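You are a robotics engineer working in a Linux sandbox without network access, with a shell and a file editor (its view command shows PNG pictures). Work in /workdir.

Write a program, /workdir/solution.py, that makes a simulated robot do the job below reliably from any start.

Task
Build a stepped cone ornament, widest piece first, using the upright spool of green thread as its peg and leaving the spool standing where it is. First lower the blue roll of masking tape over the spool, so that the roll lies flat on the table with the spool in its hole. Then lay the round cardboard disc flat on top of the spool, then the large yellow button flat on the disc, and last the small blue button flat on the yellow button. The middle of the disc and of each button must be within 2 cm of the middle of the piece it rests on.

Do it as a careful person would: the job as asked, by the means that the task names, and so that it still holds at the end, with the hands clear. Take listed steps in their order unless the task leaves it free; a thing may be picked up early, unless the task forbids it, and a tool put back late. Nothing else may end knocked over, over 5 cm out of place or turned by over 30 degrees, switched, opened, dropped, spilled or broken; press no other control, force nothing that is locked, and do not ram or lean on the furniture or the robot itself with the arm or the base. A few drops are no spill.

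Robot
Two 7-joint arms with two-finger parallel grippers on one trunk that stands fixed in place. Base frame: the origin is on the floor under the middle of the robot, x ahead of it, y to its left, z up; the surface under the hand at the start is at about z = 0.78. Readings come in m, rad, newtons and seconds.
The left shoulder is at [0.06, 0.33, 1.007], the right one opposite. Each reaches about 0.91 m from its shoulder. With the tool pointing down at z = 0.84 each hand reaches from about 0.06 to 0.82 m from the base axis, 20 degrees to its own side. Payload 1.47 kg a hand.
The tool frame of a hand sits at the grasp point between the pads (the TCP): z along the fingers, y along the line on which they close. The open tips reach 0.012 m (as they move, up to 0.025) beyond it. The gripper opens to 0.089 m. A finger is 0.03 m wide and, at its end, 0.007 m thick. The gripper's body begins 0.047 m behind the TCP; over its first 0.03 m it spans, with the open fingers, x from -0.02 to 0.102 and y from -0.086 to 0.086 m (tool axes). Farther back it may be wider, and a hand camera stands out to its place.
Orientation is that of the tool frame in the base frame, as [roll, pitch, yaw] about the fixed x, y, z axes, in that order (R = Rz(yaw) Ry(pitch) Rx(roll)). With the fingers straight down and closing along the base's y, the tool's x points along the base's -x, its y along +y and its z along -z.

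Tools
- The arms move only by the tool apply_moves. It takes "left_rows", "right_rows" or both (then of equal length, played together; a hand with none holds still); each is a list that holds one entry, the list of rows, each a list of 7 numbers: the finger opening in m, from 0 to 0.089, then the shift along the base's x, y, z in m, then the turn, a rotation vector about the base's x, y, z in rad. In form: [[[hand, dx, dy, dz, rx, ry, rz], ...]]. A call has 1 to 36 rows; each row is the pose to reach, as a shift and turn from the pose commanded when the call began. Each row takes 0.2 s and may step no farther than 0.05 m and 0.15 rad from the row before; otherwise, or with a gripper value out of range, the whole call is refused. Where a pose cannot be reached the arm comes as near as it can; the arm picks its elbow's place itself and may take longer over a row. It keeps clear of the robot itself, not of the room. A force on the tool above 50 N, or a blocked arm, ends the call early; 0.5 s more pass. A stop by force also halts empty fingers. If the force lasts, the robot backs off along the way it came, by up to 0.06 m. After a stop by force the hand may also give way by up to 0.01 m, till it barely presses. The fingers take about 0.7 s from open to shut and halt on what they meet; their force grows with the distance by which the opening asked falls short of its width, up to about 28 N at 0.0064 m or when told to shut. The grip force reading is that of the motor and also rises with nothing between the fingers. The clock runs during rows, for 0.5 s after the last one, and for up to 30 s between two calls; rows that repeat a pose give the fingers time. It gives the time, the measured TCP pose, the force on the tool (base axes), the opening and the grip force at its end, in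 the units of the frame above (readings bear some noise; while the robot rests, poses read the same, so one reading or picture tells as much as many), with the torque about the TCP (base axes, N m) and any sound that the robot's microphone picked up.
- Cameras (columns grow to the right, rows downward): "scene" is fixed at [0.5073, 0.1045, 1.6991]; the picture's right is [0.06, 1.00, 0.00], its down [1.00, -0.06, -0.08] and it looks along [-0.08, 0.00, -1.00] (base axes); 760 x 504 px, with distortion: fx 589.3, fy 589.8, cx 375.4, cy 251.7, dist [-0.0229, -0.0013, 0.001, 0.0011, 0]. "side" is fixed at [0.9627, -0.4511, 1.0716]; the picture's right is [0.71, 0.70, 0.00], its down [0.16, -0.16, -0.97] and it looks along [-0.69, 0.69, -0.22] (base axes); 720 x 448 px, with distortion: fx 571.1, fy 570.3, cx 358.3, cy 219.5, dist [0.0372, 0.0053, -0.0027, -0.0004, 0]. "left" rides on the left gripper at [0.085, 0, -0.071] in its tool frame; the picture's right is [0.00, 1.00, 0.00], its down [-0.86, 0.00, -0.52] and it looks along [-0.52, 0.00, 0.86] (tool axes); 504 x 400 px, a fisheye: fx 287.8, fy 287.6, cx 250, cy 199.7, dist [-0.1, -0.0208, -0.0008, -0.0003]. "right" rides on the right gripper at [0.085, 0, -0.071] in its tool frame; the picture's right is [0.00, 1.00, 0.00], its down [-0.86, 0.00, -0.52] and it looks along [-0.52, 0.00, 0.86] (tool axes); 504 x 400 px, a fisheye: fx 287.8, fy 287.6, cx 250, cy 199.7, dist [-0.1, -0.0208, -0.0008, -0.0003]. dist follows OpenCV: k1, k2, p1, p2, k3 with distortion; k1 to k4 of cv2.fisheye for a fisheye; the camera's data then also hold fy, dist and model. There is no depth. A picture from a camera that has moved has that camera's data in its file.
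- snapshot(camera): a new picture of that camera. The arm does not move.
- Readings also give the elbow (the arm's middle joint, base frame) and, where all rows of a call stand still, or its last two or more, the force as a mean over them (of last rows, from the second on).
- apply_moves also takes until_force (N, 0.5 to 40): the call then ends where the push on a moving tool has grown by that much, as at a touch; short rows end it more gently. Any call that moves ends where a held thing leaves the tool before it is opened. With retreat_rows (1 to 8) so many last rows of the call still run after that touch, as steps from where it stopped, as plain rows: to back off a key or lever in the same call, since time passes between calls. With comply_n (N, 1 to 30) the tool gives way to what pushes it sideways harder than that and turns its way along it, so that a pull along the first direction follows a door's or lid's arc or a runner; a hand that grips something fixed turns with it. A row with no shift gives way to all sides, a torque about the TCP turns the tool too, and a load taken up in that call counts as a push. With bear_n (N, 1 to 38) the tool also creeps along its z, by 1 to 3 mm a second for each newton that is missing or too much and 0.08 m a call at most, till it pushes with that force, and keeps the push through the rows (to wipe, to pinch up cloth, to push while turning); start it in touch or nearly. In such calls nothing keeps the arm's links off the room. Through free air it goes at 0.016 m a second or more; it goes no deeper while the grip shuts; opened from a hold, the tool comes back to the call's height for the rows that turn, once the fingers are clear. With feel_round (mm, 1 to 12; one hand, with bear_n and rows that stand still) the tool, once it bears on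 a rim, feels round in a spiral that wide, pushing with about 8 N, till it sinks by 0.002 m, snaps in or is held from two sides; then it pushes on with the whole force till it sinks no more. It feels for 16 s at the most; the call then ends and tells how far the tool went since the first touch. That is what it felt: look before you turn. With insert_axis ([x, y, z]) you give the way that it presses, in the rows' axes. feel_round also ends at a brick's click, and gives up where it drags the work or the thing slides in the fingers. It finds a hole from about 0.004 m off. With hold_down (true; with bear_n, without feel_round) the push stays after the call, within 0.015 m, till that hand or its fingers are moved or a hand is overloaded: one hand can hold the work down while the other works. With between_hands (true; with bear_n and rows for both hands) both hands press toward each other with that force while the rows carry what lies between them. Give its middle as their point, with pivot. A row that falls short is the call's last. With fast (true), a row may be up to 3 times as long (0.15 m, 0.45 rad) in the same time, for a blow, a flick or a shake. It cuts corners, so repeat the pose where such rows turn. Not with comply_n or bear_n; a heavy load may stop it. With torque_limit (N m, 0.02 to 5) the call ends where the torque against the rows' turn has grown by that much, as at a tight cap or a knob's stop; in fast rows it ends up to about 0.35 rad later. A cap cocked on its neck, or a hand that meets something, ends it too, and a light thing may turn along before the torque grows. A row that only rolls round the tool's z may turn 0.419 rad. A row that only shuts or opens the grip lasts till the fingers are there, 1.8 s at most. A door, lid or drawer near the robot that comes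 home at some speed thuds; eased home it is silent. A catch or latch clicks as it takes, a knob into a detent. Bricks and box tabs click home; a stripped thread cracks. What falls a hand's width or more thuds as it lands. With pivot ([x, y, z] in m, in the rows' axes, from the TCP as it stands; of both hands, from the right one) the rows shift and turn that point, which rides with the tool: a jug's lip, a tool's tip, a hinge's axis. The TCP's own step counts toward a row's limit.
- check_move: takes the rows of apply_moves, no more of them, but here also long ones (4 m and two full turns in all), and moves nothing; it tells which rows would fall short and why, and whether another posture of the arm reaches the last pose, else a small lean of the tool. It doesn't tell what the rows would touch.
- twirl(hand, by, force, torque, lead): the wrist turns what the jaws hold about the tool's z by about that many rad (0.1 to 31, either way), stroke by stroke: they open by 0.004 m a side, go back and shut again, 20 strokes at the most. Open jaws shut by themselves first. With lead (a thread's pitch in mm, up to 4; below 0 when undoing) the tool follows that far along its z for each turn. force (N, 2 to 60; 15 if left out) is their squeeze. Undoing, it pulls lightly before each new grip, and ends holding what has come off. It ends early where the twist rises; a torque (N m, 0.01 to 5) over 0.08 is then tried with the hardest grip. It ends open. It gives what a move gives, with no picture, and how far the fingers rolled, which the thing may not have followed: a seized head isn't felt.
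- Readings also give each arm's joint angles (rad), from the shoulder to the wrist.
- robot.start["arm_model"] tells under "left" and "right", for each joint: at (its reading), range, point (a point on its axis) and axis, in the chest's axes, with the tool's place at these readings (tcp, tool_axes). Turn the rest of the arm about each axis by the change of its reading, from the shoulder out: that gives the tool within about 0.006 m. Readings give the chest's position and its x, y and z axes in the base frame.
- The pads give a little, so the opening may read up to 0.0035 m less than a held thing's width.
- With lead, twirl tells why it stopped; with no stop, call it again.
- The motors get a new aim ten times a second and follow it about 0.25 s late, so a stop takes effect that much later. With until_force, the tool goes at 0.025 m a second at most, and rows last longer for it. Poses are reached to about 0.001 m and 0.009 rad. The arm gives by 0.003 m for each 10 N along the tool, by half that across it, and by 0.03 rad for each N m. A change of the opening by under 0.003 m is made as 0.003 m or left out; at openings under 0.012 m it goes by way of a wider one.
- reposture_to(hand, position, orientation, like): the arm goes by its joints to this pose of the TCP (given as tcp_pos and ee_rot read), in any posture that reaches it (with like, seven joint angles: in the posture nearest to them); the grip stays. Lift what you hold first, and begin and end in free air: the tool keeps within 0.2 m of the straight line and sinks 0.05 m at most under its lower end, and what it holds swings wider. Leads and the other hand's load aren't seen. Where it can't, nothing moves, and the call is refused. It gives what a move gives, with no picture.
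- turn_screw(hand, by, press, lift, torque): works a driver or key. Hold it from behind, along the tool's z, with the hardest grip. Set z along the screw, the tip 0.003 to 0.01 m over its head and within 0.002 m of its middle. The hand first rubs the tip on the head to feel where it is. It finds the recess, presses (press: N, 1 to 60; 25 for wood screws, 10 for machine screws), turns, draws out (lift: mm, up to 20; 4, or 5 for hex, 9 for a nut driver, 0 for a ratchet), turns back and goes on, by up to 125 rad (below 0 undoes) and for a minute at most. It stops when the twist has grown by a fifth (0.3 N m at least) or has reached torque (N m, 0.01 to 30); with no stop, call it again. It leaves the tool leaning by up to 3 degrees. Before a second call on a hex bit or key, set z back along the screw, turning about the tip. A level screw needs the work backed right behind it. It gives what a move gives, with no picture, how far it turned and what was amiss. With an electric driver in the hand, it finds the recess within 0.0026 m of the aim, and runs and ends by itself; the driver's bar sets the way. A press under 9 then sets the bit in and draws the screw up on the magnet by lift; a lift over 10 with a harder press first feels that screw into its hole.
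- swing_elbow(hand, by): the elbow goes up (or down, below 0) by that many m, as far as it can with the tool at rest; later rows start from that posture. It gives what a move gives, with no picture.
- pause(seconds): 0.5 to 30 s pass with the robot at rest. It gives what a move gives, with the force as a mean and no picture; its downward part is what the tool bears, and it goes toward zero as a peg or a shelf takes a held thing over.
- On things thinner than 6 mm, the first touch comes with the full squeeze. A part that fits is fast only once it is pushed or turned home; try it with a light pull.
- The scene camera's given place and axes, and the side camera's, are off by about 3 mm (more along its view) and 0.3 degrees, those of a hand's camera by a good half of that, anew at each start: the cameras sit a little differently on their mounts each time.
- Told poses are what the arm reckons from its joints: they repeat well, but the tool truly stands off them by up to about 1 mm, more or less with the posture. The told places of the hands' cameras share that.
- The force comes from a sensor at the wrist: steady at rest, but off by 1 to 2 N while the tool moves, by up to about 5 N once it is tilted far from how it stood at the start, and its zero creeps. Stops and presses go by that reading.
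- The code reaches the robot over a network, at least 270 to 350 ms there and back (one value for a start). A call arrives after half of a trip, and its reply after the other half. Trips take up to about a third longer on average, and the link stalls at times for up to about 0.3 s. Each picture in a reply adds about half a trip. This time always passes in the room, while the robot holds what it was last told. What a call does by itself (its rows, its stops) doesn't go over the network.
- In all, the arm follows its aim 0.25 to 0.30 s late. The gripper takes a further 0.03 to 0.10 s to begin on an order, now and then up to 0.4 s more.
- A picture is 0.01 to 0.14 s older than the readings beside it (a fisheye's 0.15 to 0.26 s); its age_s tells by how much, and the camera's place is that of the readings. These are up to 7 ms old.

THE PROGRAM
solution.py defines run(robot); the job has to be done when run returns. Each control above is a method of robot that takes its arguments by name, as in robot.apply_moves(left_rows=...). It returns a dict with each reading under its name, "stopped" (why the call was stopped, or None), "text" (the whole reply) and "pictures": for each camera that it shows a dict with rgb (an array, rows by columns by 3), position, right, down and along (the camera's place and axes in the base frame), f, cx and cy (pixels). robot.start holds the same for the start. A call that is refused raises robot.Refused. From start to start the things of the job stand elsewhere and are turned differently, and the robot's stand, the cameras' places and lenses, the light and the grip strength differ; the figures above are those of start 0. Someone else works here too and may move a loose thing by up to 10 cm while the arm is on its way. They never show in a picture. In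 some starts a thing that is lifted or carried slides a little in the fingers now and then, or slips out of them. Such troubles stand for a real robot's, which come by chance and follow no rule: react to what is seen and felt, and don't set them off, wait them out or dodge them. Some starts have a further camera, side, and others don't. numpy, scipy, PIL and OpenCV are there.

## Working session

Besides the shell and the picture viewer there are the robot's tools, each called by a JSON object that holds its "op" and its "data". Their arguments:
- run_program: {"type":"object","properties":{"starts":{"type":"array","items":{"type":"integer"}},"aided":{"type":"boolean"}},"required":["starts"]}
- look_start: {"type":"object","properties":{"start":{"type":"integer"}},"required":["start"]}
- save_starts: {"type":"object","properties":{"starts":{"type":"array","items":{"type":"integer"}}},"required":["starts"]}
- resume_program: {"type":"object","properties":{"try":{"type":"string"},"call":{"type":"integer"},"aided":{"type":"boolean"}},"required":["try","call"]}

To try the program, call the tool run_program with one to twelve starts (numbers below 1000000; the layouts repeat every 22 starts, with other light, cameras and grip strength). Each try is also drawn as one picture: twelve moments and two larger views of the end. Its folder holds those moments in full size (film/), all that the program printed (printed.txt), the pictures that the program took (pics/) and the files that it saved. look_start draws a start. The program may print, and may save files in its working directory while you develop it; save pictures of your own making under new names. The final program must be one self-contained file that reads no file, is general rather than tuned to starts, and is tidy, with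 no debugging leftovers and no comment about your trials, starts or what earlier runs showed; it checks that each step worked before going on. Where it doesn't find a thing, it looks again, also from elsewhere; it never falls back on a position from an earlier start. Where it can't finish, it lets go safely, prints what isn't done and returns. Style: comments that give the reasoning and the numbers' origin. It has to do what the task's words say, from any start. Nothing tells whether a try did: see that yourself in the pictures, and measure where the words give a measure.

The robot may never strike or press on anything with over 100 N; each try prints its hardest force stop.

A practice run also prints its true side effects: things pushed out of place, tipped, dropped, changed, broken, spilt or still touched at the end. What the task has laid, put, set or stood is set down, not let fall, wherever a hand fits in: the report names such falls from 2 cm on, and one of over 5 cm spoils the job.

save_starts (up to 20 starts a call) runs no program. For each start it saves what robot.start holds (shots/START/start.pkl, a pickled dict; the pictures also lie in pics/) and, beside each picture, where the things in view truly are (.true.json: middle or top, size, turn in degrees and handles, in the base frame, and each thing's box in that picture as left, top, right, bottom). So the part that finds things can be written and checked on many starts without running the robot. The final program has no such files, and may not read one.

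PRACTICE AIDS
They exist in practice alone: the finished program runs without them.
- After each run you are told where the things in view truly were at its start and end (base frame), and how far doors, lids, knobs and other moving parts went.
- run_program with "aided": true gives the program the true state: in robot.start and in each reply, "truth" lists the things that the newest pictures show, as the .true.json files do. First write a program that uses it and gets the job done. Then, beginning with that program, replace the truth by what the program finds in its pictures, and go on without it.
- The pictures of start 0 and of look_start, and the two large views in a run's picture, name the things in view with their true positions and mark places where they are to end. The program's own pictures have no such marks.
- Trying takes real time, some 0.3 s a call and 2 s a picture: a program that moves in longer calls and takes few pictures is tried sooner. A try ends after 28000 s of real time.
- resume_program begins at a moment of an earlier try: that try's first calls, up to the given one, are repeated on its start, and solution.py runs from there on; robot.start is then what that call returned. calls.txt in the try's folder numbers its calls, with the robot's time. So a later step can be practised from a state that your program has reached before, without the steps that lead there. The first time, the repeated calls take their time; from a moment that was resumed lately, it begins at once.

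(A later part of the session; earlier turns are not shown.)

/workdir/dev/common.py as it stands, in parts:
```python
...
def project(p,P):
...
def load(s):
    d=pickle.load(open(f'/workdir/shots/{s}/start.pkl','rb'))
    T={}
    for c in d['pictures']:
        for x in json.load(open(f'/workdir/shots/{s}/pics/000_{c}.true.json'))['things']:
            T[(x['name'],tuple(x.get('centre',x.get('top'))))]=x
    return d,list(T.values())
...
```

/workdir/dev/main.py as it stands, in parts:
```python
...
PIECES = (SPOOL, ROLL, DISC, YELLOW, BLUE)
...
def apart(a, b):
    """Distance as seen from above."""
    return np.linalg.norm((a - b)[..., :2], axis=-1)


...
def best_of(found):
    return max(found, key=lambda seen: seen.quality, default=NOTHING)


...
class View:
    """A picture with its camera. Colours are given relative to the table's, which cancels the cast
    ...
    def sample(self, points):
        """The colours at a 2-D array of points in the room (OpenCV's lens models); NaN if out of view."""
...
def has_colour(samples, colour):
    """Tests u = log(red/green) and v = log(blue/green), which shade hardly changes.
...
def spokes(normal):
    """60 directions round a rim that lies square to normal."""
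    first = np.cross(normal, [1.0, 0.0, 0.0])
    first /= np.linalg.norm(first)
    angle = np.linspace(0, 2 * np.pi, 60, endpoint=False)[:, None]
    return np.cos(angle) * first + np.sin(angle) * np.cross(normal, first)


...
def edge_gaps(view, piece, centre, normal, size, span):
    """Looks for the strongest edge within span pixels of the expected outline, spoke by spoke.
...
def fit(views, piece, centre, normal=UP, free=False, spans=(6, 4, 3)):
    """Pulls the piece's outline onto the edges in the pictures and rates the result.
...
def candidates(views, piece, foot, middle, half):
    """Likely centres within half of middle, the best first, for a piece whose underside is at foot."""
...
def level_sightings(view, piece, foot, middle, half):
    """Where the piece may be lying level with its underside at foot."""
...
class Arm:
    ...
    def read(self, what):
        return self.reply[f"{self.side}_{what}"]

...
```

```bash
cd /workdir && cat > dev/tr.sh <<'E'
#!/bin/bash
# compact trace: no moves, no truth
grep -v "^    #.* n[0-9]" /workdir/runs/$1/trace.txt | grep -v "truth\|hindrance None" | sed 's/ t0//g; s/ (0\...s)//; s/0\.\([0-9][0-9][0-9][0-9]\)/\1/g' | cut -c1-200
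E
chmod +x dev/tr.sh; echo == 4; dev/tr.sh 009_start4 | head -30; echo == 9; dev/tr.sh 009_start9 | sed -n 40,66p; echo == 6;  dev/tr.sh 009_start6 | sed -n 40,90p; ls runs/009_start4/pics | head -30
```

```text
== 4
    #5 picture scene
  survey spoo q0.00 [5471 0696 8015]; roll q0.00 [4951 2322 7925]; card q0.00 [4493 -1051 7820]; yell q0.00 [5044 -2229 7820]; blue q0.00 [5822 -0218 7820]
    #7 picture left
  recheck spool q0.63 [5473 0696 8015]
  note spoo q0.00 [5471 0696 8015]; roll q0.00 [4951 2322 7925]; card q0.00 [4493 -1051 7820]; yell q0.00 [5044 -2229 7820]; blue q1.00 [5823 -0222 7820]
    #9 picture left
  recheck spool q0.62 [5471 0709 8015]
  note spoo q0.00 [5471 0696 8015]; roll q0.99 [4929 2347 7925]; card q0.00 [4493 -1051 7820]; yell q0.00 [5044 -2229 7820]; blue q0.78 [5818 -0225 7820]
    #11 picture left
  recheck spool q0.70 [5461 0686 8015]
  note spoo q0.00 [5471 0696 8015]; roll q1.00 [4932 2337 7925]; card q0.00 [4493 -1051 7820]; yell q0.00 [5044 -2229 7820]; blue q1.00 [5820 -0223 7820]
  examine spool False q0.00 [5471 0696 8015] cal [2, 1]
    #13 picture scene
    #14 picture side
    #16 picture left
    #18 picture left
    #21 picture right
    #24 picture left
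== 9
  pick yellow button True
    #54 picture right
  recheck cardboard disc q0.93 [6524 -0334 8250]
  lower yellow button True rest 0007
  transfer yellow button True 
    #60 picture right
  note spoo q0.75 [6518 -0346 8015]; roll q0.82 [6533 -0341 7925]; card q0.90 [6526 -0349 8250]; yell q0.90 [6529 -0340 8290]; blue q0.83 [5428 0339 7820]
  examine yellow button True q0.90 [6529 -0340 8290] cal [1, 6]
    #62 picture right
  note spoo q0.75 [6518 -0346 8015]; roll q0.76 [6551 -0352 7925]; card q0.82 [6550 -0368 8250]; yell q0.83 [6569 -0393 8250]; blue q0.98 [5437 0333 7820]
  examine blue button True q0.98 [5437 0333 7820] cal [1, 6]
    #64 picture right
  note spoo q0.75 [6518 -0346 8015]; roll q0.82 [6534 -0342 7925]; card q0.88 [6526 -0350 8250]; yell q0.93 [6529 -0341 8290]; blue q0.83 [5427 0337 7820]
  examine yellow button True q0.93 [6529 -0341 8290] cal [1, 7]
    #66 picture right
  note spoo q0.75 [6518 -0346 8015]; roll q0.76 [6549 -0352 7925]; card q0.85 [6550 -0368 8250]; yell q0.85 [6568 -0391 8250]; blue q1.00 [5436 0333 7820]
  examine blue button True q1.00 [5436 0333 7820] cal [1, 7]
    #68 picture right
  note spoo q0.75 [6518 -0346 8015]; roll q0.82 [6532 -0341 7925]; card q0.88 [6525 -0350 8250]; yell q0.87 [6528 -0340 8290]; blue q0.87 [5426 0340 7820]
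  examine yellow button True q0.87 [6528 -0340 8290] cal [1, 8]
    #70 picture right
  note spoo q0.75 [6518 -0346 8015]; roll q0.76 [6550 -0352 7925]; card q0.82 [6550 -0368 8250]; yell q0.93 [6567 -0393 8250]; blue q0.97 [5437 0334 7820]
  examine blue button True q0.97 [5437 0334 7820] cal [1, 8]
    #72 picture right
  note spoo q0.75 [6518 -0346 8015]; roll q0.82 [6531 -0339 7925]; card q0.92 [6523 -0348 8250]; yell q0.93 [6527 -0339 8290]; blue q0.90 [5427 0342 7820]
  examine yellow button True q0.93 [6527 -0339 8290] cal [1, 9]
    #74 picture right
== 6
  pick yellow button True
    #54 picture right
  recheck cardboard disc q0.93 [6728 -1395 8250]
  lower yellow button True rest -0004
  transfer yellow button True 
    #60 picture right
  note spoo q0.77 [6724 -1407 8015]; roll q0.80 [6748 -1402 7925]; card q0.92 [6725 -1399 8250]; yell q0.95 [6730 -1390 8290]; blue q0.00 [5220 -0458 7820]
  examine yellow button True q0.95 [6730 -1390 8290] cal [1, 3]
    #62 picture right
  note spoo q0.77 [6724 -1407 8015]; roll q0.80 [6748 -1402 7925]; card q0.92 [6725 -1399 8250]; yell q0.95 [6730 -1390 8290]; blue q0.95 [5271 -0403 7820]
  examine blue button True q0.95 [5271 -0403 7820] cal [1, 3]
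  plan blue button cost 0.00 right lean 0.00 shift 0.000 left 0.0 turns 0.00 0.00
    #65 picture right
  recheck blue button q0.75 [5254 -0409 7820]
  pick blue button True
    #72 picture right
  recheck yellow button none
  free_spot [5300 -0400 7800]
  lower blue button True rest -0001
  transfer blue button True 
    #79 picture right
  note spoo q0.77 [6724 -1407 8015]; roll q0.82 [6749 -1406 7925]; card q0.90 [6726 -1403 8250]; yell q0.83 [6730 -1395 8290]; blue q0.00 [5300 -0400 7819]
  examine yellow button True q0.83 [6730 -1395 8290] cal [1, 4]
    #81 picture right
  note spoo q0.77 [6724 -1407 8015]; roll q0.82 [6749 -1406 7925]; card q0.90 [6726 -1403 8250]; yell q0.83 [6730 -1395 8290]; blue q1.00 [5317 -0395 7820]
  examine blue button True q1.00 [5317 -0395 7820] cal [1, 4]
  plan blue button cost 0.00 right lean 0.00 shift 0.000 left 0.0 turns 0.00 0.00
    #84 picture right
  recheck blue button q0.75 [5304 -0398 7820]
  pick blue button True
  transfer blue button False 
    #94 picture right
  note spoo q0.77 [6724 -1407 8015]; roll q0.82 [6749 -1406 7925]; card q0.90 [6726 -1403 8250]; yell q0.83 [6730 -1395 8290]; blue q1.00 [5224 -0305 7820]
  examine blue button True q1.00 [5224 -0305 7820] cal [1, 4]
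  plan blue button cost 0.00 right lean 0.00 shift 0.000 left 0.0 turns 0.00 0.00
    #97 picture right
  recheck blue button q0.73 [5214 -0313 7820]
  pick blue button True
    #104 picture right
  recheck yellow button none
  free_spot [5200 -0300 7800]
  lower blue button True rest -0001
  transfer blue button True 
    #111 picture right
  note spoo q0.77 [6724 -1407 8015]; roll q0.80 [6747 -1406 7925]; card q0.93 [6725 -1404 8250]; yell q0.90 [6729 -1395 8290]; blue q0.00 [5200 -0300 7819]
  examine yellow button True q0.90 [6729 -1395 8290] cal [1, 4]
    #113 picture right
  note spoo q0.77 [6724 -1407 8015]; roll q0.80 [6747 -1406 7925]; card q0.93 [6725 -1404 8250]; yell q0.90 [6729 -1395 8290]; blue q1.00 [5209 -0302 7820]
  examine blue button True q1.00 [5209 -0302 7820] cal [1, 4]
  plan blue button cost 0.00 right lean 0.00 shift 0.000 left 0.0 turns 0.00 0.00
    #116 picture right
000_left.json
000_left.png
000_right.json
000_right.png
000_scene.json
000_scene.png
000_side.json
000_side.png
007_scene.json
007_scene.png
009_left.json
009_left.png
012_left.json
012_left.png
014_left.json
014_left.png
017_scene.json
017_scene.png
018_side.json
018_side.png
020_left.json
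020_left.png
023_left.json
023_left.png
027_right.json
027_right.png
031_left.json
031_left.png
```

```bash
cd /workdir && ls runs/009_start6/pics | grep png | sed -n 1,30p | tr '\n' ' '; head -5 runs/009_start6/calls.txt; sed -n 72,73p runs/009_start6/calls.txt | cut -c1-200;  grep -n "#8[4-9] \|#9[0-3] " -A1 runs/009_start6/trace.txt | cut -c1-250; cat dev/refcheck.py; cat runs/009_start4/pics/009_left.json; ls runs/009_start4/pics/*true* | head -3
```

```text
000_left.png 000_right.png 000_scene.png 000_side.png 007_scene.png 009_right.png 012_right.png 016_right.png 022_right.png 032_right.png 034_right.png 038_right.png 047_right.png 055_right.png 057_right.png 061_right.png 070_right.png 077_right.png 080_right.png 083_right.png 092_right.png 101_right.png 103_right.png 107_right.png 118_right.png 122_right.png 130_right.png 138_right.png 141_right.png 144_right.png 1 5.2 s apply_moves
2 6.9 s apply_moves
3 12.2 s apply_moves
4 13.9 s apply_moves
5 14.2 s snapshot
72 135.3 s snapshot
73 137.6 s apply_moves
155:    #84 picture right
156-      truth maskin [0.6750 -0.1410 0.7920] t0; cardbo [0.6730 -0.1410 0.8250] t0; thread [0.6720 -0.1410 0.8010] t0; button [0.6730 -0.1400 0.8290] t0; button [0.5320 -0.0400 0.7820] t0
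--
158:    #85 160.2 right n1 -> [0.5304 -0.0398 0.8210] y0.55 l0.00 o0.032 | [0.5307 -0.0395 0.8212] w0.032 F[-0.2, -0.3, 0.5]   
159:    #86 161.6 right n3 -> [0.5304 -0.0398 0.8106] y0.55 l0.00 o0.032 | [0.5311 -0.0395 0.8099] w0.032 F[-0.4, -0.4, 0.3]   
160:    #87 164.3 right n10 -> [0.5304 -0.0398 0.8016] y0.55 l0.00 o0.032 | [0.5314 -0.0397 0.8044] w0.032 F[-0.2, -0.4, 0.3] stopped in row 9 (right hand): the force on the tool changed by as much as   
161:    #88 165.4 right n1 -> [0.5304 -0.0398 0.8049] y0.55 l0.00 o0.032 | [0.5315 -0.0397 0.8044] w0.032 F[-0.1, -0.4, 0.3]   
162:    #89 167.5 right n1 -> [0.5304 -0.0398 0.8049] y0.55 l0.00 o0.014 | [0.5316 -0.0396 0.8048] w0.0218 F[-0.1, -0.4, 0.3]   
163-  pick blue button True (0.04s)
164:    #90 169.5 right n9 -> [0.6169 -0.0876 0.8700] y0.30 l0.00 o0.014 | [0.5419 -0.0453 0.8700] w0.0136 F[-0.3, -0.2, 0.2] stopped in row 6 (right hand): the held thing left the tool; the commanded   
165:    #91 170.8 right n1 -> [0.5419 -0.0453 0.8700] y0.52 l0.00 o0.022 | [0.5419 -0.0453 0.8701] w0.0218 F[-0.3, -0.3, 0.1]   
166:    #92 172.4 right n4 -> [0.5419 -0.0453 0.8900] y0.52 l0.00 o0.022 | [0.5417 -0.0456 0.8900] w0.0218 F[-0.2, -0.2, 0.3]   
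167-  transfer blue button False  (0.05s)
168:    #93 174.4 right n3 -> [0.5419 -0.0453 0.9100] y0.53 l0.00 o0.089 | [0.5422 -0.0455 0.9104] w0.0887 F[-0.3, -0.5, 0.2]   
169-    #94 picture right
import sys,glob; sys.path.insert(0,'/workdir/dev')
from common import *; from sheet import pics
def loadpic(f):
    p=json.load(open(f[:-4]+'.json')); p={k:(np.array(v) if isinstance(v,list) else v) for k,v in p.items()}; p['rgb']=cv2.imread(f)[...,::-1].copy(); return p
if __name__=='__main__':
  g=np.stack(np.meshgrid(np.arange(0.42,0.8,0.006),np.arange(-0.3,0.3,0.006),[0.78]),-1).reshape(-1,3)
  for run in sorted(glob.glob('runs/00[46]_*')):
    out={}
    for cam,f in [(c,run+f'/pics/000_{c}.png') for c in('left','right','scene')]+[(l['cam'],f) for l,f in pics(run)]:
        p=loadpic(f); a=np.log(cv2.GaussianBlur(p['rgb'].astype(np.float32),(0,0),0.8)+4); H,W=a.shape[:2]
        ok=((g-p['position'])@p['along'])/np.linalg.norm(g-p['position'],axis=1)>0.6
        u=project(p,g[ok]).round().astype(int); u=u[(u[:,0]>=0)&(u[:,0]<W)&(u[:,1]>=0)&(u[:,1]<H)]
        t=a[u[:,1],u[:,0]]; t=t[t[:,1]>np.log(80)]
        if len(t)>200: out.setdefault(cam,[]).append([np.median(t[:,0]-t[:,1]),np.median(t[:,2]-t[:,1]),np.median(t[:,1])])
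    for c,v in out.items():
        v=np.array(v)
        if len(v)>1: print(run[5:],c,v[0].round(2),'dev min',(v-v[0]).min(0).round(2),'max',(v-v[0]).max(0).round(2))
{"position": [0.6215, 0.0299, 0.9807], "right": [-0.4682, -0.8837, -0.0008], "down": [-0.7576, 0.401, 0.5151], "along": [-0.4549, 0.2417, -0.8571], "f": 287.8, "cx": 250.0, "cy": 199.7, "fy": 287.6, "dist": [-0.1, -0.0208, -0.0008, -0.0003], "model": "fisheye", "age_s": 0.232}ls: cannot access 'runs/009_start4/pics/*true*': No such file or directory
```

```bash
cd /workdir && cat > dev/rp.py <<'E'
"""pictures of a run, keyed by call number, with the truth logged beside them"""
import sys,glob,re,json,cv2,numpy as np; sys.path.insert(0,'/workdir/dev')
from common import project
def loadpic(f):
    p=json.load(open(f[:-4]+'.json')); p={k:(np.array(v) if isinstance(v,list) else v) for k,v in p.items()}; p['rgb']=cv2.imread(f)[...,::-1].copy(); return p
def runpics(run):
    d='/workdir/runs/'+run
    fs=[f for f in sorted(glob.glob(d+'/pics/*.png'),key=lambda f:int(f.split('/')[-1].split('_')[0])) if not f.split('/')[-1].startswith('000')]
    L=open(d+'/trace.txt').read().split('\n'); out={}; k=0
    for i,l in enumerate(L):
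        m=re.match(r'\s+#(\d+) picture (\w+)',l)
        if m and k<len(fs):
            T=[(a,np.array([float(x) for x in b.split()]),c) for a,b,c in re.findall(r'(\w+) \[([^\]]+)\] t(\w+)',L[i+1])] if 'truth' in L[i+1] else []
            nxt=next((x for x in L[i+1:i+3] if 'truth' not in x),'')
            out[int(m.group(1))]=dict(file=fs[k],cam=m.group(2),truth=T,next=nxt.strip()); k+=1
    return out
def crop(p,P,r=60,size=360):
    u=project(p,P).round().astype(int); a=cv2.copyMakeBorder(p['rgb'],r+400,r+400,r+400,r+400,0)
    return cv2.resize(a[u[1]+400:u[1]+400+2*r,u[0]+400:u[0]+400+2*r,::-1],(size,size),interpolation=cv2.INTER_CUBIC)
def tile(ims,n,path='/tmp/a.png'):
    while len(ims)%n: ims.append(np.zeros_like(ims[0]))
    cv2.imwrite(path,np.vstack([np.hstack(ims[i:i+n]) for i in range(0,len(ims),n)]))
if __name__=='__main__':
    ims=[]
    for a in sys.argv[1:]:
        run,ns=a.split(':'); R=runpics(run)
        for n in ns.split(','): 
            im=cv2.resize(loadpic(R[int(n)]['file'])['rgb'][...,::-1],(504,400)); cv2.putText(im,f'{run[4:]} #{n}',(5,20),0,0.6,(0,255,0),2); ims.append(im)
    tile(ims,min(3,len(ims)))
E
python3 dev/rp.py 009_start6:54,72,104 009_start4:7,9 009_start9:62
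```

```text
(no output)
```

View /tmp/a.png

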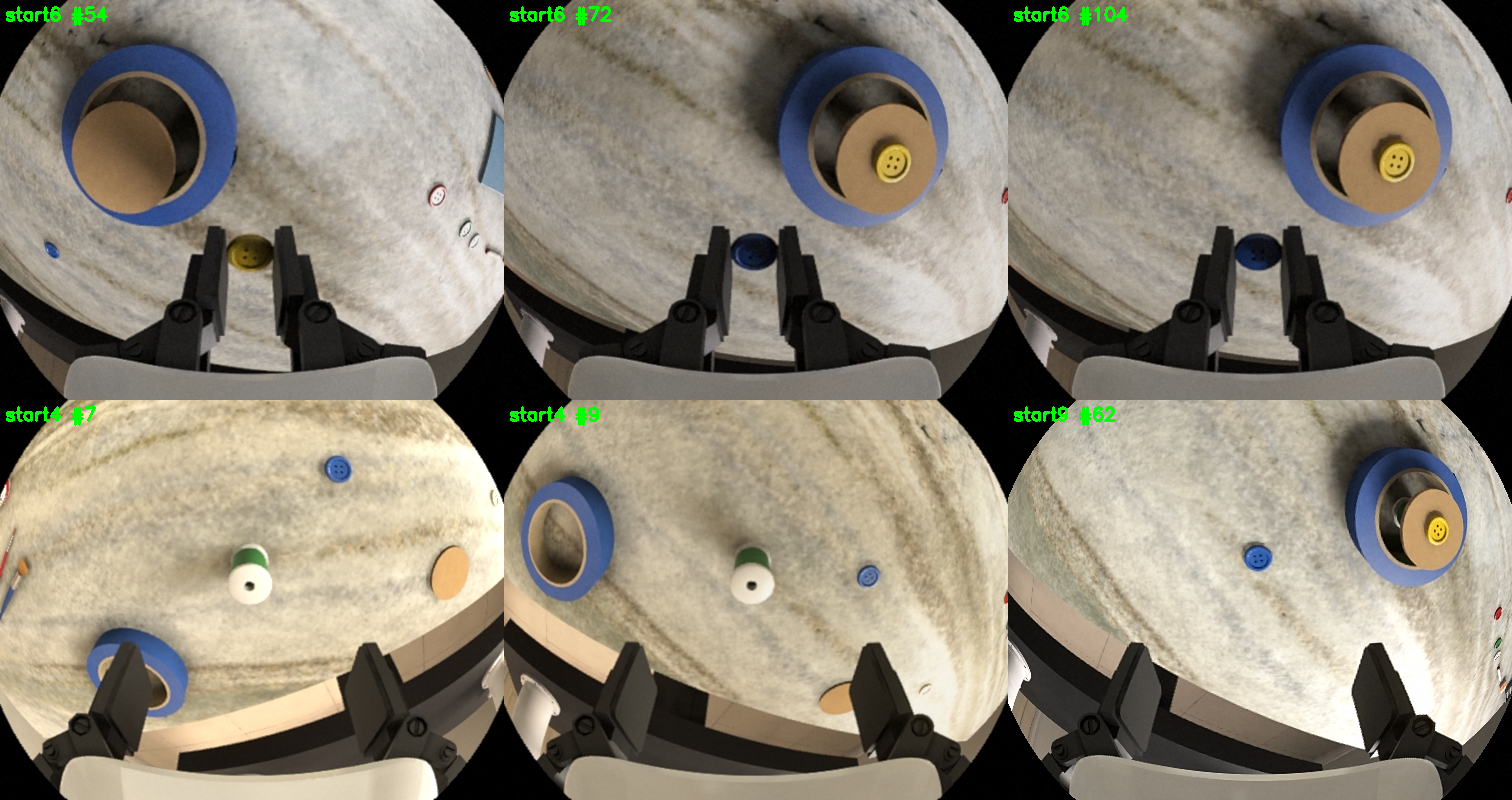

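```bash
cd /workdir && cat > /tmp/d.py <<'E'
import sys; sys.path.insert(0,'/workdir/dev')
from rp import *; import main as M
def view(run,n):
    R=runpics(run); cam=R[n]['cam']; ref=M.View(loadpic(f'/workdir/runs/{run}/pics/000_{cam}.png'))
    return M.View(loadpic(R[n]['file']),ref.table_colour),R[n]
ims=[]
for run,n,piece,c in (('009_start6',72,M.YELLOW,[.673,-.139,.829]),('009_start4',7,M.SPOOL,[.5473,.0696,.8015]),('009_start4',9,M.SPOOL,[.5473,.0696,.8015]),('009_start9',62,M.YELLOW,[.6529,-.034,.829])):
    v,r=view(run,n); c=np.array(c); print(run,n,v.table_colour)
    for cc in M.islice(M.candidates([v],piece,c[2]-piece.height/2,c,0.008),6):
        s=M.fit([v],piece,cc,spans=(3,) if piece is M.SPOOL else (6,4,3)); gap,slope,real=M.edge_gaps(v,piece,s.centre,M.UP,1.0,3)
        radii = np.linspace(piece.bore, piece.radius, 8)[2:7, None, None]
        face = s.centre + M.UP * piece.height / 2 + radii * M.spokes(M.UP)
        print('  ',cc.round(4),round(s.quality,2),s.centre.round(4),'real',real.mean().round(2),'fill',M.has_colour(v.sample(face),piece.colour).mean(1).round(2)); 
    print(gap, real*1)
    sm=np.log(v.sample(face)); print(np.median(sm[...,0]-sm[...,1]),np.median(sm[...,2]-sm[...,1]),np.median(sm[...,1]))
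    p=loadpic(r['file']); ims.append(crop(p,c+M.UP*piece.height/2,40))
tile(ims,4)
E
python3 /tmp/d.py
```

```text
009_start6 72 [181.92346 172.49355 155.83098]
   [ 0.673 -0.139  0.829] 0.32 [ 0.6738 -0.1392  0.829 ] real 0.57 fill [1. 1. 1. 1. 1.]
   [ 0.685 -0.141  0.829] 0.03 [ 0.6847 -0.1432  0.829 ] real 0.18 fill [0.25 0.32 0.32 0.32 0.3 ]
   [ 0.671 -0.127  0.829] 0.07 [ 0.67  -0.129  0.829] real 0.22 fill [0.43 0.42 0.4  0.38 0.38]
   [ 0.661 -0.137  0.829] 0.04 [ 0.6626 -0.1382  0.829 ] real 0.18 fill [0.43 0.38 0.37 0.35 0.33]
   [ 0.675 -0.151  0.829] 0.07 [ 0.6739 -0.1484  0.829 ] real 0.28 fill [0.48 0.47 0.43 0.4  0.35]
[ 0.5  0.5  0.5  0.5  1.   0.5  3.   3.   2.   3.   2.   0.  -3.   0.
 -1.5 -3.  -3.   3.   2.5  0.5  0.5  1.5 -3.  -3.  -1.5  3.   1.   1.5
  1.5  2.   2.  -1.   3.   1.5  0.5 -3.   0.   0.   3.  -1.5  2.5  1.5
  3.  -2.5  0.  -3.  -3.  -3.  -3.  -2.5 -1.   0.5  1.5  3.   3.  -0.5
  1.   2.5  3.   0. ] [1 1 0 1 1 1 0 0 1 0 1 1 0 1 1 0 0 0 0 0 0 0 0 0 0 0 0 0 0 0 0 0 0 0 0 0 0
 0 0 0 0 0 0 0 0 0 0 0 0 1 1 1 1 0 0 1 1 0 0 1]
0.14596877 -0.30081987 -0.24232274
009_start4 7 [240.30533 223.052   186.8121 ]
   [0.5473 0.0696 0.8015] 0.6 [0.548  0.0698 0.8015] real 0.7 fill [1. 1. 1. 1. 1.]
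[-2.  -1.5 -2.5 -3.  -3.  -2.  -1.5 -1.  -0.5 -0.5  0.   0.5  0.   1.
  0.5  0.   0.5  0.5  1.5  0.5  1.5  1.   0.  -0.5  0.  -0.5 -0.5  0.
  0.   0.   0.   0.  -0.5  0.   0.   0.5  1.   1.   1.   1.   1.   1.
  0.   0.5  0.5  0.5  0.5  0.  -0.5 -0.5 -0.5 -1.  -1.5 -2.  -2.5 -2.5
 -2.5 -2.5 -2.  -2. ] [0 0 0 0 0 0 0 0 0 0 0 1 1 1 1 1 1 1 0 1 1 1 1 1 1 1 1 1 1 1 1 1 1 1 1 1 1
 1 1 1 1 1 1 1 1 1 1 1 1 1 1 1 1 1 0 0 0 0 0 0]
0.0 0.0 0.059353184
009_start4 9 [240.30533 223.052   186.8121 ]
   [0.5463 0.0716 0.8015] 0.68 [0.5473 0.0715 0.8015] real 0.68 fill [1. 1. 1. 1. 1.]
[-3.  -3.  -2.5 -3.  -3.  -2.5 -2.  -1.  -1.  -0.5  0.   0.5  0.5  0.5
  1.   0.5  1.   0.   0.  -0.5  0.   0.   0.   0.   0.   0.   0.   0.
  0.   0.   1.5  1.5  0.5  1.   0.5  0.5  0.5  0.   0.5  0.   0.  -0.5
 -0.5  0.   0.   0.   0.5  1.   1.   1.   1.   1.   0.5  0.   0.   0.
  0.  -0.5 -1.5 -3. ] [0 0 0 0 0 0 0 0 0 0 0 0 0 0 0 1 0 0 0 1 1 1 1 1 1 1 1 1 1 1 1 1 1 1 1 1 1
 1 1 1 1 1 1 1 1 1 1 1 1 1 1 1 1 1 1 1 1 1 1 0]
-0.020262204 0.045487367 -0.005803848
009_start9 62 [208.73409 198.84525 177.29652]
   [ 0.6529 -0.034   0.829 ] 0.83 [ 0.6536 -0.0358  0.829 ] real 1.0 fill [1.   1.   1.   1.   0.85]
   [ 0.6509 -0.022   0.829 ] 0.04 [ 0.6513 -0.0205  0.829 ] real 0.2 fill [0.28 0.32 0.33 0.32 0.32]
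   [ 0.6649 -0.032   0.829 ] 0.03 [ 0.6668 -0.0331  0.829 ] real 0.13 fill [0.07 0.23 0.27 0.3  0.3 ]
   [ 0.6409 -0.032   0.829 ] 0.12 [ 0.6449 -0.0302  0.829 ] real 0.33 fill [0.92 0.67 0.57 0.47 0.42]
   [ 0.6549 -0.046   0.829 ] 0.14 [ 0.655  -0.0419  0.829 ] real 0.33 fill [0.82 0.63 0.53 0.48 0.42]
[-3.   0.  -0.5 -0.5  0.   0.   3.   3.   3.   2.   1.5  0.5  3.   2.
  0.5  0.  -1.  -2.5 -3.  -3.  -3.  -3.   2.5  3.   1.  -3.  -1.5 -1.
  3.   0.   0.5  1.   2.   1.   2.   1.5 -2.5  1.5  0.5 -3.  -3.  -3.
 -3.  -3.  -3.  -3.  -3.  -3.  -2.5  0.   0.5  1.5  2.   3.   3.   3.
  3.   2.  -1.  -0.5] [0 1 0 1 1 1 0 0 0 1 1 1 0 1 1 1 1 1 0 0 0 0 0 0 0 0 0 0 0 0 0 0 0 0 0 0 0
 0 0 0 0 0 0 0 0 0 0 0 1 1 1 1 1 0 0 0 0 1 1 1]
0.16027308 -0.6197011 -0.17509761
```

View /tmp/a.png

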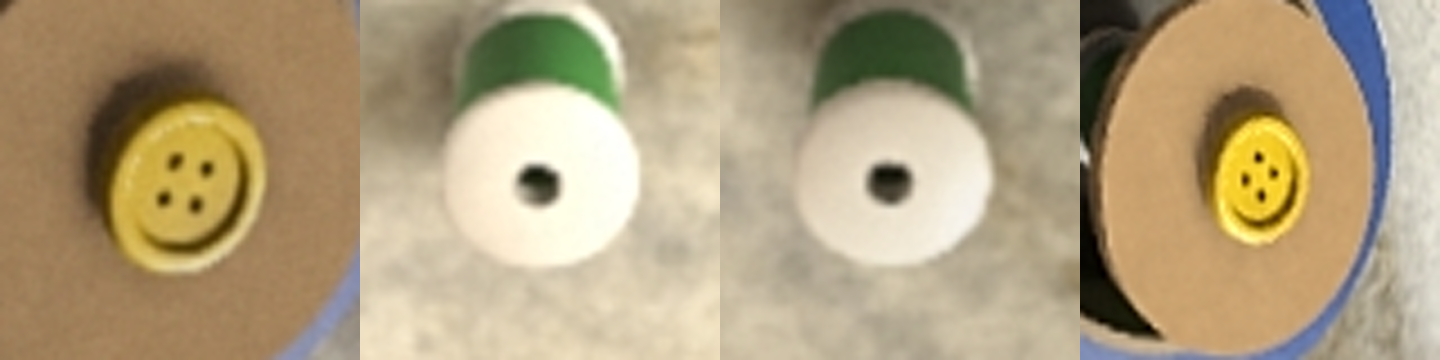

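```bash
cd /workdir && nproc && free -g | head -2 && cat > dev/ev.py <<'E'
"""rates true and false sightings over the pictures of aided runs"""
import sys,os,pickle; sys.path.insert(0,'/workdir/dev')
from rp import *; import main as M
from multiprocessing import Pool
cv2.setNumThreads(1)
N={'thread':M.SPOOL,'maskin':M.ROLL,'cardbo':M.DISC}
SH={M.SPOOL:'spool',M.ROLL:'roll',M.DISC:'disc',M.YELLOW:'yellow',M.BLUE:'blue'}
def one(run):
    R=runpics(run); out=[]; ref={}; last={}; seen=set()
    for n,r in R.items():
        cam=r['cam']; T={}; B=[c for a,c,t in r['truth'] if a=='button']
        for a,c,t in r['truth']:
            if a in N: T[N[a]]=c
        if not last:   # colours from the first scene picture
            v=M.View(loadpic(r['file'])); 
            for c in B:
                f=c+0.007*M.spokes(M.UP)[None]
                for p in (M.YELLOW,M.BLUE):
                    if M.has_colour(v.sample(f),p.colour).mean()>0.15: T[p]=c
            if M.YELLOW not in T or M.BLUE not in T:
                if len(B)>=2: T[M.YELLOW],T[M.BLUE]=B[0],B[1]
        elif len(B)>=2:
            a,b=B[0],B[1]
            if M.YELLOW in last and M.BLUE in last and min(np.linalg.norm(a-last[M.BLUE]),np.linalg.norm(b-last[M.YELLOW]))<min(np.linalg.norm(a-last[M.YELLOW]),np.linalg.norm(b-last[M.BLUE])): a,b=b,a
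            T[M.YELLOW],T[M.BLUE]=a,b
        elif B and M.YELLOW in last:
            p=min((M.YELLOW,M.BLUE),key=lambda p:np.linalg.norm(B[0]-last[p])); T[p]=B[0]
        last.update(T)
        if cam=='side': continue
        if cam not in ref: ref[cam]=M.View(loadpic(f'/workdir/runs/{run}/pics/000_{cam}.png')).table_colour
        p=loadpic(r['file']); 
        key=(cam,tuple(np.round(p['position']/0.03)),tuple(np.round(p['right']*3)),tuple(tuple(np.round(c/0.03)) for c in last.values()))
        if key in seen: continue
        seen.add(key); v=M.View(p,ref[cam])
        if cam=='scene': kind='scene'; tcp=M.AREA_MIDDLE
        else:
            xt=-0.86*p['down']-0.52*p['along']; zt=-0.52*p['down']+0.86*p['along']; tcp=p['position']-0.085*xt+0.071*zt
            kind='look' if tcp[2]>0.905 else 'low'
        for piece,c in T.items():
            d=M.apart(c,tcp); k=kind
            covered=any(o is not piece and o.radius>=piece.radius and last[o][2]>c[2]+0.002 and M.apart(last[o],c)<0.02 for o in last)
            if kind=='low':
                if not r['next'].startswith('recheck '+piece.name): continue
                k='hover' if d<0.06 else 'stage'
            elif kind=='look':
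                if d>0.13: continue
                k='look' if d<0.06 else 'oblique'
            if covered: continue
            foot=c[2]-piece.height/2; foot=min((0.78,0.805,0.823,0.827,0.831),key=lambda z:abs(z-foot))
            s=M.best_of([s for s in M.level_sightings(v,piece,foot,c,0.012) if M.apart(s.centre,c)<0.015])
            out.append((k,SH[piece],run,n,s.quality,float(M.apart(s.centre,c)),c))
        if kind!='low':
            for piece in M.PIECES:
                if piece not in last: continue
                F=M.level_sightings(v,piece,0.78,tcp,M.AREA_HALF if kind=='scene' else 0.13)
                if kind=='look':
                    for b in M.PIECES[:M.PIECES.index(piece)]:
                        if b in last and piece is not M.ROLL and M.apart(last[b],tcp)<0.13: F+=M.level_sightings(v,piece,last[b][2]+b.height/2,last[b],b.radius)
                ray=(last[piece]-v.eye)/np.linalg.norm(last[piece]-v.eye)
                off=lambda s:np.linalg.norm(np.cross(s.centre-last[piece],ray))
                s=M.best_of([s for s in F if off(s)>0.016])
                out.append(('F'+kind,SH[piece],run,n,s.quality,0,s.centre))
                if kind=='look':
                    s=M.best_of([s for s in F if off(s)<=0.016 and abs(s.centre[2]-last[piece][2])>0.012])
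                    out.append(('Fheight',SH[piece],run,n,s.quality,0,s.centre))
    return out
if __name__=='__main__':
    runs=[r for r in sorted(os.listdir('/workdir/runs')) if os.path.exists(f'/workdir/runs/{r}/trace.txt') and 'truth' in open(f'/workdir/runs/{r}/trace.txt').read() and r>='008' and not os.path.exists(f'/workdir/runs/{r}/skip')]
    with Pool(os.cpu_count()) as P: O=sum(P.map(one,runs,1),[])
    pickle.dump(O,open('/tmp/ev.pkl','wb'))
    for k in ('scene','look','oblique','hover','stage','Fscene','Flook','Fheight'):
        for nm in SH.values():
            o=sorted([x for x in O if x[0]==k and x[1]==nm],key=lambda x:x[4],reverse=k[0]=='F')
            if o: print(f'{k:8}{nm:7}n{len(o):4} med {o[len(o)//2][4]:.2f} p10 {o[len(o)//10][4]:.2f}',' '.join(f'{x[4]:.2f}@{x[2].replace("_start","/")}#{x[3]}' for x in o[:3]), '' if k[0]=='F' else f'err {1000*np.median([x[5] for x in o]):.1f}/{1000*max([x[5] for x in o if x[4]>0.45]):.1f}')
E
time python3 dev/ev.py
```

```text
2
               total        used        free      shared  buff/cache   available
Mem:               3           0           3           0           0           3
scene   spool  n  11 med 0.97 p10 0.88 0.87@009/8#5 0.88@009/9#5 0.90@008/0#5 err 6.3/11.2
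scene   roll   n  11 med 1.00 p10 0.94 0.91@009/7#5 0.94@009/3#5 0.95@009/9#5 err 5.0/11.6
scene   disc   n  11 med 1.00 p10 1.00 1.00@008/0#5 1.00@009/1#5 1.00@009/10#5 err 5.8/11.8
scene   yellow n  11 med 1.00 p10 1.00 1.00@008/0#5 1.00@009/1#5 1.00@009/10#5 err 6.0/11.8
scene   blue   n  11 med 1.00 p10 1.00 1.00@008/0#5 1.00@009/1#5 1.00@009/10#5 err 5.8/11.7
look    spool  n  26 med 0.87 p10 0.68 0.60@009/4#9 0.62@009/4#7 0.68@009/2#9 err 1.2/2.1
look    roll   n  57 med 0.85 p10 0.81 0.79@009/6#388 0.80@009/6#60 0.80@009/6#369 err 1.3/3.1
look    disc   n  46 med 0.90 p10 0.87 0.85@008/0#42 0.85@009/2#66 0.85@009/3#62 err 1.3/3.0
look    yellow n  29 med 0.93 p10 0.80 0.74@009/5#60 0.80@009/6#369 0.80@009/9#232 err 1.4/3.4
look    blue   n  28 med 1.00 p10 0.92 0.92@009/5#62 0.92@009/5#78 0.92@009/6#350 err 1.5/2.9Traceback (most recent call last):
  File "/workdir/dev/ev.py", line 74, in <module>
    if o: print(f'{k:8}{nm:7}n{len(o):4} med {o[len(o)//2][4]:.2f} p10 {o[len(o)//10][4]:.2f}',' '.join(f'{x[4]:.2f}@{x[2].replace("_start","/")}#{x[3]}' for x in o[:3]), '' if k[0]=='F' else f'err {1000*np.median([x[5] for x in o]):.1f}/{1000*max([x[5] for x in o if x[4]>0.45]):.1f}')
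                                                                                                                                                                                                                                                    ~~~^^^^^^^^^^^^^^^^^^^^^^^^^^^^^^^^
ValueError: max() iterable argument is empty

real	0m14.429s
user	0m24.936s
sys	0m0.714s
```

```bash
cd /workdir && sed -i 's/max(\[x\[5\] for x in o if x\[4\]>0.45\])/max([0]+[x[5] for x in o if x[4]>0.45])/' dev/ev.py && python3 dev/ev.py | tail -n +11
```

```text
oblique spool  n   1 med 0.00 p10 0.00 0.00@009/10#9 err 154.4/0.0
oblique roll   n  11 med 0.85 p10 0.76 0.66@009/8#66 0.76@009/9#62 0.82@009/6#354 err 1.4/2.7
oblique disc   n  10 med 0.87 p10 0.78 0.72@009/10#9 0.78@009/6#350 0.78@009/9#62 err 1.3/2.6
oblique yellow n  27 med 0.92 p10 0.40 0.22@009/6#7 0.30@009/6#42 0.40@009/6#24 err 1.3/3.0
oblique blue   n  31 med 0.97 p10 0.78 0.09@009/10#26 0.57@009/9#9 0.73@009/6#369 err 1.8/3.1
hover   spool  n   2 med 0.70 p10 0.68 0.68@009/7#34 0.70@009/2#21 err 1.6/1.9
hover   roll   n  11 med 0.81 p10 0.80 0.80@009/1#12 0.80@009/10#12 0.80@009/3#12 err 1.7/3.3
hover   disc   n  10 med 0.88 p10 0.82 0.77@009/9#29 0.82@009/7#46 0.85@009/10#29 err 1.5/3.5
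hover   yellow n  11 med 0.77 p10 0.44 0.38@009/10#47 0.44@009/7#64 0.74@009/3#48 err 1.7/3.2
hover   blue   n  15 med 0.74 p10 0.57 0.55@009/6#65 0.57@009/6#135 0.58@009/6#393 err 2.0/4.0
stage   spool  n  19 med 0.77 p10 0.47 0.47@009/3#36 0.47@009/7#17 0.58@009/10#17 err 1.4/3.6
stage   disc   n  10 med 0.93 p10 0.87 0.82@009/3#55 0.87@009/8#57 0.92@009/10#72 err 1.8/4.0
stage   yellow n  11 med 0.98 p10 0.58 0.57@009/5#72 0.58@009/6#72 0.72@008/0#47 err 2.2/2.9
Fscene  spool  n  11 med 0.23 p10 0.32 0.40@009/4#5 0.32@009/8#5 0.30@009/6#5 
Fscene  roll   n  11 med 0.02 p10 0.04 0.05@009/6#5 0.04@009/7#5 0.03@009/1#5 
Fscene  disc   n  11 med 0.35 p10 0.38 0.40@009/5#5 0.38@009/3#5 0.38@009/8#5 
Fscene  yellow n  11 med 0.01 p10 0.31 0.31@009/2#5 0.31@009/4#5 0.28@009/5#5 
Fscene  blue   n  11 med 0.42 p10 0.47 0.50@009/1#5 0.47@009/3#5 0.47@009/8#5 
Flook   spool  n 120 med 0.00 p10 0.02 0.05@009/9#232 0.03@008/0#26 0.03@009/6#7 
Flook   roll   n 120 med 0.00 p10 0.02 0.04@009/8#9 0.04@009/9#24 0.04@009/8#7 
Flook   disc   n 120 med 0.16 p10 0.31 0.38@009/6#350 0.35@009/6#202 0.35@009/6#563 
Flook   yellow n 120 med 0.00 p10 0.10 0.37@009/1#24 0.34@009/9#24 0.29@009/2#28 
Flook   blue   n 120 med 0.30 p10 0.37 0.43@009/2#11 0.43@009/6#563 0.40@009/6#390 
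Fheight spool  n 120 med 0.00 p10 0.00 0.00@008/0#7 0.00@008/0#9 0.00@008/0#24 
Fheight roll   n 120 med 0.00 p10 0.00 0.00@008/0#7 0.00@008/0#9 0.00@008/0#24 
Fheight disc   n 120 med 0.00 p10 0.27 0.31@009/6#390 0.31@009/8#84 0.30@009/7#61 
Fheight yellow n 120 med 0.00 p10 0.62 0.79@009/9#62 0.77@009/6#388 0.74@009/6#390 
Fheight blue   n 120 med 0.00 p10 0.25 0.50@009/5#78 0.47@009/3#96 0.46@008/0#85 
```

```bash
cd /workdir && cat > dev/worst.py <<'E'
import sys,pickle; sys.path.insert(0,'/workdir/dev')
from rp import *
O=pickle.load(open('/tmp/ev.pkl','rb')); ims=[]
for a in sys.argv[1:]:
    k,nm,n=a.split(':')
    o=sorted([x for x in O if x[0]==k and x[1]==nm],key=lambda x:x[4],reverse=k[0]=='F')[:int(n)]
    for x in o:
        p=loadpic(runpics(x[2])[x[3]]['file']); c=x[6]+np.array([0,0,0.02 if nm=='spool' else 0])
        r=int(max(20,{'roll':0.08,'disc':0.05}.get(nm,0.03)*p['f']/np.linalg.norm(c-p['position'])))
        im=crop(p,c,r,250); cv2.putText(im,f'{k} {x[4]:.2f} {x[2].replace("_start","/")}#{x[3]}',(3,14),0,0.45,(0,0,255),1); ims.append(im)
tile(ims,6)
E
python3 dev/worst.py oblique:yellow:3 oblique:blue:2 hover:yellow:2 hover:blue:2 stage:spool:4 stage:yellow:2 Flook:blue:2 Flook:disc:1 Flook:yellow:2 Fheight:yellow:2 Fheight:blue:2
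```

```text
(no output)
```

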